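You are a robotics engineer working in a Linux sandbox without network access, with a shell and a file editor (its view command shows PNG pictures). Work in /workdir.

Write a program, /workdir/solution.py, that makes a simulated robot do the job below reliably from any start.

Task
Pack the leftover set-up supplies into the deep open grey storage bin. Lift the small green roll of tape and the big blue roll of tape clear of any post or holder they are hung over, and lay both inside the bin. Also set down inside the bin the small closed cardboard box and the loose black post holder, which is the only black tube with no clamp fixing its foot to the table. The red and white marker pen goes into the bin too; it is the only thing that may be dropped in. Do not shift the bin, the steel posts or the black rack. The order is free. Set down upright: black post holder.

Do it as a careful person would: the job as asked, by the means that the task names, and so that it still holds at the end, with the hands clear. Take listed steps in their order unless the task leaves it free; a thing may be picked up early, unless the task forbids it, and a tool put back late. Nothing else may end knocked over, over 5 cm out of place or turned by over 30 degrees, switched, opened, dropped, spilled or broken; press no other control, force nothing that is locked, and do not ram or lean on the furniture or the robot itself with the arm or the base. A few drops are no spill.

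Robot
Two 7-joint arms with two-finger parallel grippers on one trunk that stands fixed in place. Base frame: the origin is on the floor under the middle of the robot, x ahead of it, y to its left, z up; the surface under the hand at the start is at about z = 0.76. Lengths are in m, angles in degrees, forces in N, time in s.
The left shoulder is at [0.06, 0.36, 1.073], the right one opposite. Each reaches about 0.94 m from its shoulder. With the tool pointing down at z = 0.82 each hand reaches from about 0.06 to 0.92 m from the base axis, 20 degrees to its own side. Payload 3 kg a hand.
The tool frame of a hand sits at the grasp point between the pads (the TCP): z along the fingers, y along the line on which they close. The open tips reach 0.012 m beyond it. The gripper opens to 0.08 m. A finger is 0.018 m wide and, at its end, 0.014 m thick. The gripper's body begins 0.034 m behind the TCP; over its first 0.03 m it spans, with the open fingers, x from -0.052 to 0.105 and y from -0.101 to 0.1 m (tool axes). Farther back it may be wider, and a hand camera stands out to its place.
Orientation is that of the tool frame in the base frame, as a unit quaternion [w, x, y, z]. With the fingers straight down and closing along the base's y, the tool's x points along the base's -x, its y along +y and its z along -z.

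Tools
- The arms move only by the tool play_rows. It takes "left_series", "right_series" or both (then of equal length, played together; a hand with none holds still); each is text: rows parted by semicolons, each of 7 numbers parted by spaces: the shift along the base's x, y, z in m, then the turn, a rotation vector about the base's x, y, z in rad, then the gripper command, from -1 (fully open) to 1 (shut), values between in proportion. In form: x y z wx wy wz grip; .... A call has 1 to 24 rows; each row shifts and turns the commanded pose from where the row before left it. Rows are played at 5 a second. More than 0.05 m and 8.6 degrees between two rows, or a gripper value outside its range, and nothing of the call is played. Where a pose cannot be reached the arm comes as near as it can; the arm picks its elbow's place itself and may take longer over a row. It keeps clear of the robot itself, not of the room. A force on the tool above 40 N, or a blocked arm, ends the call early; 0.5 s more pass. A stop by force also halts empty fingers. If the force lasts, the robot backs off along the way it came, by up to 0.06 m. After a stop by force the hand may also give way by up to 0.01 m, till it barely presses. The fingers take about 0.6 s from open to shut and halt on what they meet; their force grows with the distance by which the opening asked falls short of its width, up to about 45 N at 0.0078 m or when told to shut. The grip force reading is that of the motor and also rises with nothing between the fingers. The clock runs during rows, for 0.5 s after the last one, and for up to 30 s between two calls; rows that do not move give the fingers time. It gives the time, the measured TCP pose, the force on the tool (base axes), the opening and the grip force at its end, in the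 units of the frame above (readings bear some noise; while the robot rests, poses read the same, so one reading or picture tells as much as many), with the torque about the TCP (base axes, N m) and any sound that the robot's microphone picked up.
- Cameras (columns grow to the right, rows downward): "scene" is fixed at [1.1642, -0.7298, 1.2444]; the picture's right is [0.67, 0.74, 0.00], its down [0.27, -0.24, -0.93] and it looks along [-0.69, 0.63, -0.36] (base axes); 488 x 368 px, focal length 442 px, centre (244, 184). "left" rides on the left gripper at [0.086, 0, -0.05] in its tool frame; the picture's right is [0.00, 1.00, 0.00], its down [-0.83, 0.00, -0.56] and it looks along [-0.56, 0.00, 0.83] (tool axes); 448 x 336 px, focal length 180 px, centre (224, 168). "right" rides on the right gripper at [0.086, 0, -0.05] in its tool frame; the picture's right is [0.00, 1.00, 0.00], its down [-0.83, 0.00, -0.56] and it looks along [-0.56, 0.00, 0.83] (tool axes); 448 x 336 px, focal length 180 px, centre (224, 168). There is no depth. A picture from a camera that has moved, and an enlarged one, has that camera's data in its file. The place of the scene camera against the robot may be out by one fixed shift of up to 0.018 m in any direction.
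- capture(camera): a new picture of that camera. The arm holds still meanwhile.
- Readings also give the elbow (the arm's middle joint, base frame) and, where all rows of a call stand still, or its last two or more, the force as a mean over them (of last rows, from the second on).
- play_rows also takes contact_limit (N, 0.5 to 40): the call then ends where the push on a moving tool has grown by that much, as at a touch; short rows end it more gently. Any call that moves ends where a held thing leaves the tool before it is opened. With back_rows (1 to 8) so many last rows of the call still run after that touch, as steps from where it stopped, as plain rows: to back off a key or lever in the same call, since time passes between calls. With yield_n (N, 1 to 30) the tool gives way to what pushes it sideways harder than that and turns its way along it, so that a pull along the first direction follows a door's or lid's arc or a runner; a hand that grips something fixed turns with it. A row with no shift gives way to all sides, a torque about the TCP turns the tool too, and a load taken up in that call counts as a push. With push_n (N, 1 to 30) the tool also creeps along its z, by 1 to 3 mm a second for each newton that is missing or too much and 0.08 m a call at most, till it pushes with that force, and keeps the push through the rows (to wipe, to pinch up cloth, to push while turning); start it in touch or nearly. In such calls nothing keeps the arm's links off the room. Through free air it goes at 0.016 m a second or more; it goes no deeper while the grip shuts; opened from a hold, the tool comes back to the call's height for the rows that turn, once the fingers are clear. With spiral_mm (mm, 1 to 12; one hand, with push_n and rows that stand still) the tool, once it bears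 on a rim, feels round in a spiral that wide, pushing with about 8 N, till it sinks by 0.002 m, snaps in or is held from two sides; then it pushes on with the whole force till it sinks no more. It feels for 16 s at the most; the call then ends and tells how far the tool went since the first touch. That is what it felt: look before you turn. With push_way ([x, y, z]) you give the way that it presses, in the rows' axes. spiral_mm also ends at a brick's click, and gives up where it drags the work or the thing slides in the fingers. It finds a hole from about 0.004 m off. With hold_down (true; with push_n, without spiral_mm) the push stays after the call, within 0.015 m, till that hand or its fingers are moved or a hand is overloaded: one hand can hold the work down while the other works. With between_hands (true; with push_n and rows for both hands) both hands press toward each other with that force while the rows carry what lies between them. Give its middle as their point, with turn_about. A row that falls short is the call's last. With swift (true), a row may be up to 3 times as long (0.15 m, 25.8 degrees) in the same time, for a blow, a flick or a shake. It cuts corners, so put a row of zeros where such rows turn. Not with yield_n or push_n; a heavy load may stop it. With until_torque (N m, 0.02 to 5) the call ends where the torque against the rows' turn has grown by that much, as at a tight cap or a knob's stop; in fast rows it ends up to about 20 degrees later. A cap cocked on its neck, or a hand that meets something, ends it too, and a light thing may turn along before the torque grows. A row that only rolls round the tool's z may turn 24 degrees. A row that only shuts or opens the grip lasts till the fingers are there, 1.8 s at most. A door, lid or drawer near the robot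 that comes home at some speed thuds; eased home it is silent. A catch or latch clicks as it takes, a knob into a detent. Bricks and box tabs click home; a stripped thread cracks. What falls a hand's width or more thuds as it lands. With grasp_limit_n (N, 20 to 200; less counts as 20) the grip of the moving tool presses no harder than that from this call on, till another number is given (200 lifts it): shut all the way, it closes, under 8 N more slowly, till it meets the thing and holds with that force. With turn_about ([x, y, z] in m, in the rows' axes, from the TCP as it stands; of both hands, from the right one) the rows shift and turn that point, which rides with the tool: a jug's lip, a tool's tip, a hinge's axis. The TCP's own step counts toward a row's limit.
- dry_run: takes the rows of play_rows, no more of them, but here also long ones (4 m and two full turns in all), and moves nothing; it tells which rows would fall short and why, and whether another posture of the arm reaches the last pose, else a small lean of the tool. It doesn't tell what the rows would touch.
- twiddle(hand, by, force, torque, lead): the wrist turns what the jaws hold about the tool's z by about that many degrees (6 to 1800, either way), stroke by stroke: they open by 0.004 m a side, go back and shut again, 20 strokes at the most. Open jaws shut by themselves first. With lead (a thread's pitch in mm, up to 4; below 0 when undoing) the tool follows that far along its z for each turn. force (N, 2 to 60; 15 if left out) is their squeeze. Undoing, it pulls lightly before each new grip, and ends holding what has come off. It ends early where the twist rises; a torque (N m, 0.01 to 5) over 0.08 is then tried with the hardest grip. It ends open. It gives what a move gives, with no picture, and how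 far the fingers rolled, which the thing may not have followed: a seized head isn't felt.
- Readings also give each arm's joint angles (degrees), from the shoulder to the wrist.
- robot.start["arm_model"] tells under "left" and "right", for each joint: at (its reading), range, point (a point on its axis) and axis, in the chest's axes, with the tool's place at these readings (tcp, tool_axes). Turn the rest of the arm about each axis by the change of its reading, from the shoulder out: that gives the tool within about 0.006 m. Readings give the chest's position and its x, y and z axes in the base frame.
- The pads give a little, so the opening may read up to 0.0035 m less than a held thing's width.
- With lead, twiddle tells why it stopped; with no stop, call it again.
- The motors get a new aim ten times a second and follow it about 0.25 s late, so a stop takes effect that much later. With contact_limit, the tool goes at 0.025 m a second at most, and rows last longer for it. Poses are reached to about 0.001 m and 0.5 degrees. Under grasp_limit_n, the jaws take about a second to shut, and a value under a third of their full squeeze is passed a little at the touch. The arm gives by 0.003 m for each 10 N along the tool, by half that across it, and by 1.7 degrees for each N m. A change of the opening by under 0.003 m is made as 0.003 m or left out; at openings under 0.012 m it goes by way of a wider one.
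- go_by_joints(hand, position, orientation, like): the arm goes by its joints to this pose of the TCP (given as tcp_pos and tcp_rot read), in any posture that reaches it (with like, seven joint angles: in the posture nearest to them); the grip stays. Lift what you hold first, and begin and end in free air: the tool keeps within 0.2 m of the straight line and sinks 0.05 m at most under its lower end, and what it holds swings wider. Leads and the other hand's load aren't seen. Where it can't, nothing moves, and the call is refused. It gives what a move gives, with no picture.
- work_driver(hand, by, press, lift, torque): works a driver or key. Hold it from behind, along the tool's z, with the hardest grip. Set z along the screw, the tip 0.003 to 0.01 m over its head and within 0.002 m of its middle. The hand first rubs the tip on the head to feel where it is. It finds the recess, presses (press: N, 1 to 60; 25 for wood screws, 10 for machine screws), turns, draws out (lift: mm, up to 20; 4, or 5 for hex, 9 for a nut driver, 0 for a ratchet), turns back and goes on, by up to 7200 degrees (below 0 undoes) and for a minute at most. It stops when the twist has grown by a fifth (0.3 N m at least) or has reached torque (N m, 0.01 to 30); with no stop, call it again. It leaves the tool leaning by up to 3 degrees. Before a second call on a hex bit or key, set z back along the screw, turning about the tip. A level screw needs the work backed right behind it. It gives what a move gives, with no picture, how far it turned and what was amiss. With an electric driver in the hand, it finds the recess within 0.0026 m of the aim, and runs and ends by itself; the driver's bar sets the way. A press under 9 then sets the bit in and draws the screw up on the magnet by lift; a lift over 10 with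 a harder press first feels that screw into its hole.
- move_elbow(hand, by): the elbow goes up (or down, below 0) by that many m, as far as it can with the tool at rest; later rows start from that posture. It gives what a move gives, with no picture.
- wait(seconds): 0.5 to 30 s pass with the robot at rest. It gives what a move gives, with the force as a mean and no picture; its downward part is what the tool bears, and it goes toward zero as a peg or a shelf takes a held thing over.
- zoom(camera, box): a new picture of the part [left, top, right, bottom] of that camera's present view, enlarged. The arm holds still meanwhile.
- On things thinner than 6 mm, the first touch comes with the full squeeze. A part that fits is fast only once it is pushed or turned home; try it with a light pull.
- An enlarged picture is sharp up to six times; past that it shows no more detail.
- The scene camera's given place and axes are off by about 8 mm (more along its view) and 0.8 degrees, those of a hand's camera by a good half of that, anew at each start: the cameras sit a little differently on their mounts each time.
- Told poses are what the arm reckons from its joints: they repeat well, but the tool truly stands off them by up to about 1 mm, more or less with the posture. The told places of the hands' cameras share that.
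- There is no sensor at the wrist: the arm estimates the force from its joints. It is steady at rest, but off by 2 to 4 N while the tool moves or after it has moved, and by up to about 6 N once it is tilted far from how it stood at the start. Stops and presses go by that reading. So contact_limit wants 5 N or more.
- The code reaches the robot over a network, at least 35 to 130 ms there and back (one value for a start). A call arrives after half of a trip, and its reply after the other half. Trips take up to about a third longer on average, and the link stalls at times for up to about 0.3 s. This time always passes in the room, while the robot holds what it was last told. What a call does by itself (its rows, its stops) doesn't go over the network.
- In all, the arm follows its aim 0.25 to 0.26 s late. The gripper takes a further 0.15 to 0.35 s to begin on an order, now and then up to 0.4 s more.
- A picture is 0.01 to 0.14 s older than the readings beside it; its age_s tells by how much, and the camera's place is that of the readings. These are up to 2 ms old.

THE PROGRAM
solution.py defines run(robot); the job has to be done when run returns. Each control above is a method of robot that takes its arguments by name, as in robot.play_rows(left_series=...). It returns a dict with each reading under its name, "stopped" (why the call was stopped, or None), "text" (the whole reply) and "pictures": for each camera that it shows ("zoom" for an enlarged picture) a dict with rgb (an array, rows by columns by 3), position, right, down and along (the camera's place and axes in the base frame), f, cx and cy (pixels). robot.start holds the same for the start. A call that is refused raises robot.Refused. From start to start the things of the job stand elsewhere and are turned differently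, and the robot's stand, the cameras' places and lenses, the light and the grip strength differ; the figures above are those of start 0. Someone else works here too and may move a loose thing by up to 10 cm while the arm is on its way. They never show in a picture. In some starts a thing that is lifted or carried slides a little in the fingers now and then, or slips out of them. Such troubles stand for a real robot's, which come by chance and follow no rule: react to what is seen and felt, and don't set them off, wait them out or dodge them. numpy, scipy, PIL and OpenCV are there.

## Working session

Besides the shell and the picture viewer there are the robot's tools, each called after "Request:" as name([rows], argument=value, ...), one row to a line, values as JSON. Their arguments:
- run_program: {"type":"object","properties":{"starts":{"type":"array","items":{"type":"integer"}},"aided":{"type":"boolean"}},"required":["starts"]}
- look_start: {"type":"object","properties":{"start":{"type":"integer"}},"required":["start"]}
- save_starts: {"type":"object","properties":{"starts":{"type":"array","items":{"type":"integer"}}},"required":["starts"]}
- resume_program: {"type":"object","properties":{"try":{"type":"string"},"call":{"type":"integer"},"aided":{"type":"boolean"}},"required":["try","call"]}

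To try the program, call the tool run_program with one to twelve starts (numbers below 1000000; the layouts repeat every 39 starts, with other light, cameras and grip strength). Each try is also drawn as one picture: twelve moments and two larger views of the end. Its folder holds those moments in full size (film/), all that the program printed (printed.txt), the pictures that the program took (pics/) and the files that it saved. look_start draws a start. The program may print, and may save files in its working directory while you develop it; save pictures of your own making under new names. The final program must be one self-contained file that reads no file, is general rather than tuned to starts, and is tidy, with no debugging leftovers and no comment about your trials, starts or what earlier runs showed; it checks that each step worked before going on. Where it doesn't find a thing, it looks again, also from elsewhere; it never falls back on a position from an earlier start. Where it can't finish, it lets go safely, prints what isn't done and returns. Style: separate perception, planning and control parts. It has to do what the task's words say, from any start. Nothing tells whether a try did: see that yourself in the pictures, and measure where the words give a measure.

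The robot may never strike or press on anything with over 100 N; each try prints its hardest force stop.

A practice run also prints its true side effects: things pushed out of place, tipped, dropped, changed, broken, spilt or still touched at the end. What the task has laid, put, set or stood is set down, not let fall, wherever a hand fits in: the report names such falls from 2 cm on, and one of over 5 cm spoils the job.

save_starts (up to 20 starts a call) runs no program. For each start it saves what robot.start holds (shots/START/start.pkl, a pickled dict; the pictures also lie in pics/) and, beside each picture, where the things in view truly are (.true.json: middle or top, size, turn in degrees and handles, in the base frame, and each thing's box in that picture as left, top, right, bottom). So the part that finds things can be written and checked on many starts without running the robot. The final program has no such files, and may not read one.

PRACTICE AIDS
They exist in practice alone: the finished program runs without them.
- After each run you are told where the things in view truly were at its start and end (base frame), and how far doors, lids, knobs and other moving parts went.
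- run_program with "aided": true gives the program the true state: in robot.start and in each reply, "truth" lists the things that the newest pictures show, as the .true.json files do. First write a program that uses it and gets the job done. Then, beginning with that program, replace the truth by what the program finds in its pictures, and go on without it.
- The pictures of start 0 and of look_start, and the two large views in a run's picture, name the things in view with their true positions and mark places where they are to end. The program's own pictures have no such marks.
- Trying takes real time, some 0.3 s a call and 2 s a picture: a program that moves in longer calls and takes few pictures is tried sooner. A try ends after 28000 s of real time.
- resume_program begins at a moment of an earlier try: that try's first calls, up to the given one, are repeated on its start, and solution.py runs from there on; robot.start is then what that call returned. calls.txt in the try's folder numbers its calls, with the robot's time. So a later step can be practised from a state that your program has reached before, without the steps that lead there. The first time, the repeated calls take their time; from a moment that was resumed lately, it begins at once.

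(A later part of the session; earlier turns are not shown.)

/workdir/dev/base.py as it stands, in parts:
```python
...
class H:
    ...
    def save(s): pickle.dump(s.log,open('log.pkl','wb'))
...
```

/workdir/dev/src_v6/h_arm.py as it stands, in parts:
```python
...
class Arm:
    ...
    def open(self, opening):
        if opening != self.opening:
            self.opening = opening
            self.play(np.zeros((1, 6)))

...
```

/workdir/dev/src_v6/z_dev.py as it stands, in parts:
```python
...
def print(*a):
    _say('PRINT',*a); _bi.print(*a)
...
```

Request:
resume_program(try="034_start1023", call=238)

```text
start 1023: the program ran to its end; ended at 413 s after 0 calls; force stops 1, the hardest at 40 N; side effects: none; picture: runs/040_start1023/film.png
truly, at the start (base frame, m): masking tape middle [0.62, 0.133, 0.772], turned -90.0 degrees; parts bin top [0.521, -0.064, 0.764], turned -7.0 degrees; short screw box middle [0.638, -0.42, 0.785], turned -88.0 degrees; insulating tape middle [0.76, 0.335, 0.784], turned -90.0 degrees; tall post holder middle [0.615, 0.15, 0.795], turned -90.0 degrees; marker pen middle [0.542, 0.381, 0.769], turned -148.0 degrees; parts bin middle [0.521, -0.064, 0.822], turned -7.0 degrees; upper mirror knob middle [0.767, 0.118, 0.862], turned to 0.0 degrees (shut 0.0, open 120.0); lower mirror knob middle [0.791, 0.142, 0.828], turned to 0.0 degrees (shut 0.0, open 120.0); beam shutter middle [0.81, -0.342, 0.865], slid to 0.0 (shut 0.0, open 0.025); short optical post middle [0.76, 0.29, 0.791], turned -90.0 degrees; long optical post middle [0.76, 0.329, 0.803], turned -90.0 degrees; hex key middle [0.735, -0.19, 0.762], turned -90.0 degrees; filter wheel middle [0.834, -0.268, 0.845], turned to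 0.0 degrees (shut 0.0, open 270.0); waveplate lever middle [0.814, -0.079, 0.854], turned to -0.0 degrees (shut 0.0, open 46.0); post rack middle [0.76, 0.27, 0.773], turned -90.0 degrees
truly, at the end (base frame, m): masking tape middle [0.517, -0.025, 0.776], turned -7.0 degrees; parts bin top [0.521, -0.064, 0.764], turned -7.0 degrees; short screw box middle [0.534, -0.125, 0.789], turned -8.0 degrees; insulating tape middle [0.517, -0.025, 0.773], turned 156.0 degrees; tall post holder middle [0.469, -0.119, 0.799], turned 6.0 degrees; marker pen middle [0.542, 0.381, 0.769], turned -148.0 degrees; parts bin middle [0.521, -0.064, 0.822], turned -7.0 degrees
truly, parts that move: upper mirror knob turns from 0 (shut) to 120 (open) degrees: 0 at the start, 0 to 0 on the way, 0 at the end; lower mirror knob turns from 0 (shut) to 120 (open) degrees: 0 at the start, 0 to 0 on the way, 0 at the end; beam shutter slides from 0 (shut) to 25 (open) mm: 0 at the start, 0 to 0 on the way, 0 at the end; filter wheel turns from 0 (shut) to 270 (open) degrees: 0 at the start, 0 to 0 on the way, 0 at the end; waveplate lever turns from 0 (shut) to 46 (open) degrees: -0 at the start, -0 to -0 on the way, -0 at the end
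time_s: 413.0
left_tcp_pos: [0.3601, 0.3598, 1.3603]
left_tcp_rot: [0.001, 0.001, 1.0, -0.002]
left_force: [-1.0, -1.0, -0.6]
left_ft_torque: [0.01, -0.2, -0.07]
left_finger_gap: 0.0797
left_gripper_force: 0.0
left_joint angles: [0.7, -38.0, -0.5, 110.4, -0.1, 107.5, 0.3]
left_elbow: [-0.0701, 0.3621, 1.373]
right_tcp_pos: [0.4126, -0.1564, 1.175]
right_tcp_rot: [-0.08, 0.0, 0.997, 0.001]
right_force: [1.0, -0.3, -0.1]
right_ft_torque: [-0.23, 0.09, -0.09]
right_finger_gap: 0.08
right_gripper_force: 0.1
right_joint angles: [29.3, -22.4, -1.2, 125.2, 3.9, 85.2, 27.6]
right_elbow: [0.022, -0.3829, 1.397]
stops so far: 1, the hardest at 40 N
```

```bash
cd /workdir; cp dev/final_v6.py solution.py; cmp solution.py runs/034_start1023/solution.py && echo restored
```

```text
restored
```

```bash
cd /workdir; cat > solution.py <<'E'
def run(robot):
    print("\n".join(l for l in robot.start["text"].split("\n") if not l.startswith(("chest", "left"))))
E
```

```text
(no output)
```

Request:
resume_program(try="034_start1023", call=229)

```text
start 1023: the program ran to its end; ended at 397 s after 0 calls; force stops 1, the hardest at 40 N; side effects: none; picture: runs/041_start1023/film.png
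truly, at the start (base frame, m): masking tape middle [0.62, 0.133, 0.772], turned -90.0 degrees; parts bin top [0.521, -0.064, 0.764], turned -7.0 degrees; short screw box middle [0.638, -0.42, 0.785], turned -88.0 degrees; insulating tape middle [0.76, 0.335, 0.784], turned -90.0 degrees; tall post holder middle [0.615, 0.15, 0.795], turned -90.0 degrees; marker pen middle [0.542, 0.381, 0.769], turned -148.0 degrees; parts bin middle [0.521, -0.064, 0.822], turned -7.0 degrees; upper mirror knob middle [0.767, 0.118, 0.862], turned to 0.0 degrees (shut 0.0, open 120.0); lower mirror knob middle [0.791, 0.142, 0.828], turned to 0.0 degrees (shut 0.0, open 120.0); beam shutter middle [0.81, -0.342, 0.865], slid to 0.0 (shut 0.0, open 0.025); short optical post middle [0.76, 0.29, 0.791], turned -90.0 degrees; long optical post middle [0.76, 0.329, 0.803], turned -90.0 degrees; hex key middle [0.735, -0.19, 0.762], turned -90.0 degrees; filter wheel middle [0.834, -0.268, 0.845], turned to 0.0 degrees (shut 0.0, open 270.0); waveplate lever middle [0.814, -0.079, 0.854], turned to -0.0 degrees (shut 0.0, open 46.0); post rack middle [0.76, 0.27, 0.773], turned -90.0 degrees
truly, at the end (base frame, m): masking tape middle [0.517, -0.025, 0.776], turned -7.0 degrees; parts bin top [0.521, -0.064, 0.764], turned -7.0 degrees; short screw box middle [0.534, -0.125, 0.789], turned -8.0 degrees; insulating tape middle [0.517, -0.025, 0.773], turned 156.0 degrees; tall post holder middle [0.469, -0.119, 0.799], turned 6.0 degrees; marker pen middle [0.542, 0.381, 0.769], turned -148.0 degrees; parts bin middle [0.521, -0.064, 0.822], turned -7.0 degrees; hex key middle [0.735, -0.19, 0.762], turned -90.0 degrees; cured mirror middle [0.733, -0.05, 0.768], turned -98.0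 degrees; waveplate lever middle [0.814, -0.079, 0.854], turned to -0.0 degrees (shut 0.0, open 46.0); upper mirror knob middle [0.767, 0.118, 0.862], turned to 0.0 degrees (shut 0.0, open 120.0); filter wheel middle [0.834, -0.268, 0.845], turned to 0.0 degrees (shut 0.0, open 270.0); beam shutter middle [0.81, -0.342, 0.865], slid to 0.0 (shut 0.0, open 0.025)
truly, parts that move: upper mirror knob turns from 0 (shut) to 120 (open) degrees: 0 at the start, 0 to 0 on the way, 0 at the end; lower mirror knob turns from 0 (shut) to 120 (open) degrees: 0 at the start, 0 to 0 on the way, 0 at the end; beam shutter slides from 0 (shut) to 25 (open) mm: 0 at the start, 0 to 0 on the way, 0 at the end; filter wheel turns from 0 (shut) to 270 (open) degrees: 0 at the start, 0 to 0 on the way, 0 at the end; waveplate lever turns from 0 (shut) to 46 (open) degrees: -0 at the start, -0 to -0 on the way, -0 at the end
time_s: 396.7
right_tcp_pos: [0.5352, -0.121, 0.9897]
right_tcp_rot: [0.091, 0.989, -0.068, 0.094]
right_force: [0.6, 1.9, 0.9]
right_mean force: [0.28, 1.27, 1.07]
right_ft_torque: [-0.32, 0.21, -0.19]
right_finger_gap: 0.08
right_gripper_force: 0.0
right_joint angles: [37.6, 2.1, -7.5, 129.9, -20.1, 46.6, -128.3]
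right_elbow: [0.1399, -0.3119, 1.3859]
right joints allow a turn about the tool's z of: [240.0, -80.0]
stops so far: 1, the hardest at 40 N
```

```bash
cd /workdir; cp dev/final_v6.py solution.py; cmp solution.py runs/034_start1023/solution.py && echo restored; ls runs/034_start1023/pics | grep png | tail -32 | head -20 | tr '\n' ' '
```

```text
restored
196_left.png 198_left.png 205_left.png 209_left.png 219_left.png 222_left.png 225_left.png 233_right.png 236_right.png 239_right.png 244_right.png 246_right.png 253_right.png 256_right.png 266_right.png 269_right.png 272_right.png 278_left.png 281_left.png 284_left.png 
```

```bash
cd /workdir; cat > solution.py <<'E'
def run(robot):
    print("\n".join(l for l in robot.start["text"].split("\n") if not l.startswith(("chest", "left"))))
E
```

```text
(no output)
```

Request:
resume_program(try="034_start1023", call=226)

```text
start 1023: the program ran to its end; ended at 392 s after 0 calls; force stops 1, the hardest at 40 N; side effects: none; picture: runs/042_start1023/film.png
truly, at the start (base frame, m): masking tape middle [0.62, 0.133, 0.772], turned -90.0 degrees; parts bin top [0.521, -0.064, 0.764], turned -7.0 degrees; short screw box middle [0.638, -0.42, 0.785], turned -88.0 degrees; insulating tape middle [0.76, 0.335, 0.784], turned -90.0 degrees; tall post holder middle [0.615, 0.15, 0.795], turned -90.0 degrees; marker pen middle [0.542, 0.381, 0.769], turned -148.0 degrees; parts bin middle [0.521, -0.064, 0.822], turned -7.0 degrees; upper mirror knob middle [0.767, 0.118, 0.862], turned to 0.0 degrees (shut 0.0, open 120.0); lower mirror knob middle [0.791, 0.142, 0.828], turned to 0.0 degrees (shut 0.0, open 120.0); beam shutter middle [0.81, -0.342, 0.865], slid to 0.0 (shut 0.0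, open 0.025); short optical post middle [0.76, 0.29, 0.791], turned -90.0 degrees; long optical post middle [0.76, 0.329, 0.803], turned -90.0 degrees; hex key middle [0.735, -0.19, 0.762], turned -90.0 degrees; filter wheel middle [0.834, -0.268, 0.845], turned to 0.0 degrees (shut 0.0, open 270.0); waveplate lever middle [0.814, -0.079, 0.854], turned to -0.0 degrees (shut 0.0, open 46.0); post rack middle [0.76, 0.27, 0.773], turned -90.0 degrees
truly, at the end (base frame, m): masking tape middle [0.517, -0.025, 0.776], turned -7.0 degrees; parts bin top [0.521, -0.064, 0.764], turned -7.0 degrees; short screw box middle [0.534, -0.125, 0.789], turned -8.0 degrees; insulating tape middle [0.517, -0.025, 0.773], turned 156.0 degrees; tall post holder middle [0.469, -0.119, 0.799], turned 6.0 degrees; marker pen middle [0.542, 0.381, 0.769], turned -148.0 degrees; parts bin middle [0.521, -0.064, 0.822], turned -7.0 degrees; hex key middle [0.735, -0.19, 0.762], turned -90.0 degrees; cured mirror middle [0.733, -0.05, 0.768], turned -98.0 degrees; waveplate lever middle [0.814, -0.079, 0.854], turned to -0.0 degrees (shut 0.0, open 46.0); filter wheel middle [0.834, -0.268, 0.845], turned to 0.0 degrees (shut 0.0, open 270.0); upper mirror knob middle [0.767, 0.118, 0.862], turned to 0.0 degrees (shut 0.0, open 120.0); beam shutter middle [0.81, -0.342, 0.865], slid to 0.0 (shut 0.0, open 0.025)
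truly, parts that move: upper mirror knob turns from 0 (shut) to 120 (open) degrees: 0 at the start, 0 to 0 on the way, 0 at the end; lower mirror knob turns from 0 (shut) to 120 (open) degrees: 0 at the start, 0 to 0 on the way, 0 at the end; beam shutter slides from 0 (shut) to 25 (open) mm: 0 at the start, 0 to 0 on the way, 0 at the end; filter wheel turns from 0 (shut) to 270 (open) degrees: 0 at the start, 0 to 0 on the way, 0 at the end; waveplate lever turns from 0 (shut) to 46 (open) degrees: -0 at the start, -0 to -0 on the way, -0 at the end
time_s: 391.8
right_tcp_pos: [0.5358, -0.121, 0.8147]
right_tcp_rot: [0.092, 0.989, -0.068, 0.094]
right_force: [0.7, 0.5, 0.1]
right_mean force: [0.27, -1.54, 0.11]
right_ft_torque: [-0.27, 0.21, 0.01]
right_finger_gap: 0.0682
right_gripper_force: 0.0
right_joint angles: [39.5, 23.7, -11.3, 131.5, -25.7, 24.0, -119.4]
right_elbow: [0.2249, -0.2449, 1.3299]
right joints allow a turn about the tool's z of: [300.0, -100.0]
stops so far: 1, the hardest at 40 N
stopped in row 1 (right hand): the force on the tool passed its limit at 40 N (the readings are from after the stop); the commanded pose is now the measured one
```

```bash
cd /workdir; cp dev/final_v6.py solution.py; cmp solution.py runs/034_start1023/solution.py && echo restored; grep -h "force stops\|stops so far" -r runs/0[23]*/printed.txt | head -3; grep -h "STOP" runs/02[5-9]*/log.txt runs/03*/log.txt | grep -v "changed by as much" | cut -c1-200 | head -30
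```

```text
restored
stops so far: 1, the hardest at 40 N
stops so far: 1, the hardest at 40 N
stops so far: 1, the hardest at 40 N
[202 372s  90c] STOP play_rows stopped in row 12 (right hand): the held thing left the tool; the commanded pose is now the measured one [0.0, -1.5, 0.8]
[ 77 141s  51c] STOP play_rows stopped in row 13 (left hand): the held thing left the tool; the commanded pose is now the measured one [-1.3, 1.0, 0.8]
[254 474s 100c] STOP play_rows stopped in row 16 (right hand): the held thing left the tool; the commanded pose is now the measured one [0.0, 0.5, 2.2]
[164 298s  78c] STOP play_rows stopped in row 5 (right hand): the held thing left the tool; the commanded pose is now the measured one [2.3, 1.6, 1.5]
[256 480s 122c] STOP play_rows stopped in row 4 (right hand): the held thing left the tool; the commanded pose is now the measured one [1.5, -0.9, 0.8]
[334 614s 139c] STOP go_by_joints stopped (left hand): the held thing left the tool; the commanded pose is now the measured one [0.6, -1.0, 0.0]
[237 438s  98c] STOP play_rows stopped in row 7 (right hand): the held thing left the tool; the commanded pose is now the measured one [-0.1, -1.1, -0.8]
[262 485s 104c] STOP play_rows stopped in row 3 (right hand): the held thing left the tool; the commanded pose is now the measured one [-0.7, 0.0, -3.3]
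[214 394s 103c] STOP play_rows stopped in row 4 (left hand): the held thing left the tool; the commanded pose is now the measured one [0.4, 0.4, 0.1]
[168 293s  65c] STOP play_rows stopped in row 4 (left hand): the held thing left the tool; the commanded pose is now the measured one [1.0, -0.9, -0.8]
[135 243s  50c] STOP play_rows stopped in row 12 (left hand): the held thing left the tool; the commanded pose is now the measured one [-1.0, -0.8, -0.2]
[150 269s  62c] STOP play_rows stopped in row 6 (left hand): the held thing left the tool; the commanded pose is now the measured one [0.6, 1.4, -2.7]
[ 73 143s  42c] STOP go_by_joints stopped (left hand): the held thing left the tool; the commanded pose is now the measured one [0.6, 0.9, 0.5]
[145 273s  73c] STOP play_rows stopped in row 16 (left hand): the held thing left the tool; the commanded pose is now the measured one [0.7, -0.5, 1.4]
[180 335s  83c] STOP go_by_joints stopped (left hand): the held thing left the tool; the commanded pose is now the measured one [1.7, -0.8, 2.1]
[257 473s 105c] STOP play_rows stopped in row 15 (right hand): the held thing left the tool; the commanded pose is now the measured one [1.3, -3.3, -2.0]
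[285 514s  77c] STOP go_by_joints stopped (left hand): the held thing left the tool; the commanded pose is now the measured one [0.4, 0.8, -0.1]
[285 497s  81c] STOP go_by_joints stopped (left hand): the held thing left the tool; the commanded pose is now the measured one [0.1, -2.5, 0.7]
[172 325s  73c] STOP play_rows stopped in row 7 (right hand): the held thing left the tool; the commanded pose is now the measured one [-0.7, 1.2, -0.8]
[131 241s  61c] STOP go_by_joints stopped (left hand): the held thing left the tool; the commanded pose is now the measured one [1.5, 0.3, -1.6]
[249 549s 192c] STOP go_by_joints stopped (right hand): the held thing left the tool; the commanded pose is now the measured one [0.7, 0.3, 2.7]
[166 285s  60c] STOP play_rows stopped in row 2 (right hand): the held thing left the tool; the commanded pose is now the measured one [0.9, 2.4, 1.2]
[184 351s  74c] STOP play_rows stopped in row 6 (right hand): the held thing left the tool; the commanded pose is now the measured one [1.2, -0.4, -0.9]
[217 418s  84c] STOP play_rows stopped in row 5 (right hand): the held thing left the tool; the commanded pose is now the measured one [-0.2, 1.2, -0.1]
[ 51  86s  31c] STOP go_by_joints stopped (right hand): the arm was blocked; the commanded pose is now the measured one [1.1, -1.3, -0.3]
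[ 52  87s  31c] STOP go_by_joints stopped (right hand): the arm was blocked (upper arm on something outside); the commanded pose is now the meas [2.4, -1.2, 0.2]
[195 312s  50c] STOP play_rows stopped in row 11 (right hand): the held thing left the tool; the commanded pose is now the measured one [0.0, -2.2, 0.7]
[226 368s  59c] STOP play_rows stopped in row 5 (left hand): the held thing left the tool; the commanded pose is now the measured one [-0.1, -0.3, -1.0]
[264 439s  69c] STOP play_rows stopped in row 4 (left hand): the held thing left the tool; the commanded pose is now the measured one [2.9, -0.8, -0.4]
[155 279s  50c] STOP play_rows stopped in row 7 (left hand): the held thing left the tool; the commanded pose is now the measured one [1.0, 0.2, -0.4]
```

```bash
cd /workdir; cmp solution.py runs/034_start1023/solution.py && echo "final program in place"; echo "logged tries: $(ls runs/*/log.txt | wc -l)"; echo "-- force limit stops"; grep -l "passed its limit" runs/*/log.txt; echo "-- met something"; grep -H "met something" runs/0{1,2,3}*/printed.txt | cut -c1-140; echo "-- not done"; grep -H "Not done" runs/0{2,3}*/printed.txt | cut -c1-140; echo "-- tries per run"; ls runs | cut -d_ -f1 | uniq -c | tr '\n' ' '
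```

```text
final program in place
logged tries: 91
-- force limit stops
runs/020_start123/log.txt
-- met something
runs/020_start119/printed.txt:post holder: the hand met something on its way down
runs/028_start210/printed.txt:green tape: the hand met something on its way down
runs/028_start210/printed.txt:green tape: the hand met something on its way down
runs/028_start210/printed.txt:green tape: the hand met something on its way down
runs/028_start210/printed.txt:green tape: the hand met something on its way down
runs/028_start210/printed.txt:green tape: the hand met something on its way down
runs/034_start1023/printed.txt:marker pen: the hand met something on its way down
-- not done
runs/020_start119/printed.txt:Not done: green tape, post holder, blue tape, box, marker pen
runs/020_start122/printed.txt:Not done: green tape, blue tape, box, marker pen
runs/020_start123/printed.txt:Not done: green tape, blue tape, box, marker pen
runs/020_start124/printed.txt:Not done: green tape, post holder, blue tape, box, marker pen
runs/020_start126/printed.txt:Not done: green tape, post holder, blue tape, box, marker pen
runs/020_start127/printed.txt:Not done: green tape, blue tape, box, marker pen
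runs/020_start128/printed.txt:Not done: green tape, blue tape, box, marker pen
runs/020_start129/printed.txt:Not done: green tape, blue tape, box, marker pen
runs/022_start119/printed.txt:Not done: green tape, post holder, blue tape, box, marker pen
runs/022_start122/printed.txt:Not done: green tape, blue tape, box, marker pen
runs/022_start123/printed.txt:Not done: green tape, post holder, blue tape, box, marker pen
runs/022_start124/printed.txt:Not done: green tape, post holder, blue tape, box, marker pen
runs/022_start126/printed.txt:Not done: green tape, post holder, blue tape, box, marker pen
runs/022_start127/printed.txt:Not done: green tape, post holder, blue tape, box, marker pen
runs/022_start128/printed.txt:Not done: green tape, post holder, blue tape, box, marker pen
runs/022_start129/printed.txt:Not done: green tape, post holder, blue tape, box, marker pen
runs/024_start119/printed.txt:Not done: green tape, blue tape, box, marker pen
runs/024_start123/printed.txt:Not done: green tape, blue tape, box, marker pen
runs/024_start124/printed.txt:Not done: green tape, blue tape, box, marker pen
runs/024_start126/printed.txt:Not done: green tape, blue tape, box, marker pen
runs/024_start128/printed.txt:Not done: green tape, blue tape, box, marker pen
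runs/024_start129/printed.txt:Not done: green tape, blue tape, box, marker pen
runs/025_start159/printed.txt:Not done: box
runs/025_start170/printed.txt:Not done: green tape
runs/027_start178/printed.txt:Not done: post holder
runs/028_start190/printed.txt:Not done: box
runs/028_start192/printed.txt:Not done: green tape, post holder, box
runs/028_start196/printed.txt:Not done: post holder
runs/028_start210/printed.txt:Not done: green tape
-- tries per run
      1 003       1 004       1 005       1 006       1 007       2 008       1 009       1 010      12 011       1 012      12 013       2 014       3 015       1 016      12 017       2 018       2 019       8 020       1 021       8 022       6 023       6 024      12 025       1 026      12 027       8 028      10 029       1 030       1 031       1 032       9 033      12 034       1 035       1 036       1 037       1 038       1 039       1 040       1 041       1 042 
```

```bash
cd /workdir; python - <<'E'
from PIL import Image, ImageDraw
import glob
ds=sorted(glob.glob('runs/034_*'))
W=Image.new('RGB',(4*400,3*330))
for i,d in enumerate(ds):
    fs=sorted(glob.glob(d+'/pics/*_[lr]*.png'))
    im=Image.open(fs[-2]).convert('RGB').resize((400,300))
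    W.paste(im,(400*(i%4),330*(i//4)+20)); ImageDraw.Draw(W).text((400*(i%4)+4,330*(i//4)+4),d)
W.save('dev/v/m.png')
E
```

```text
(no output)
```

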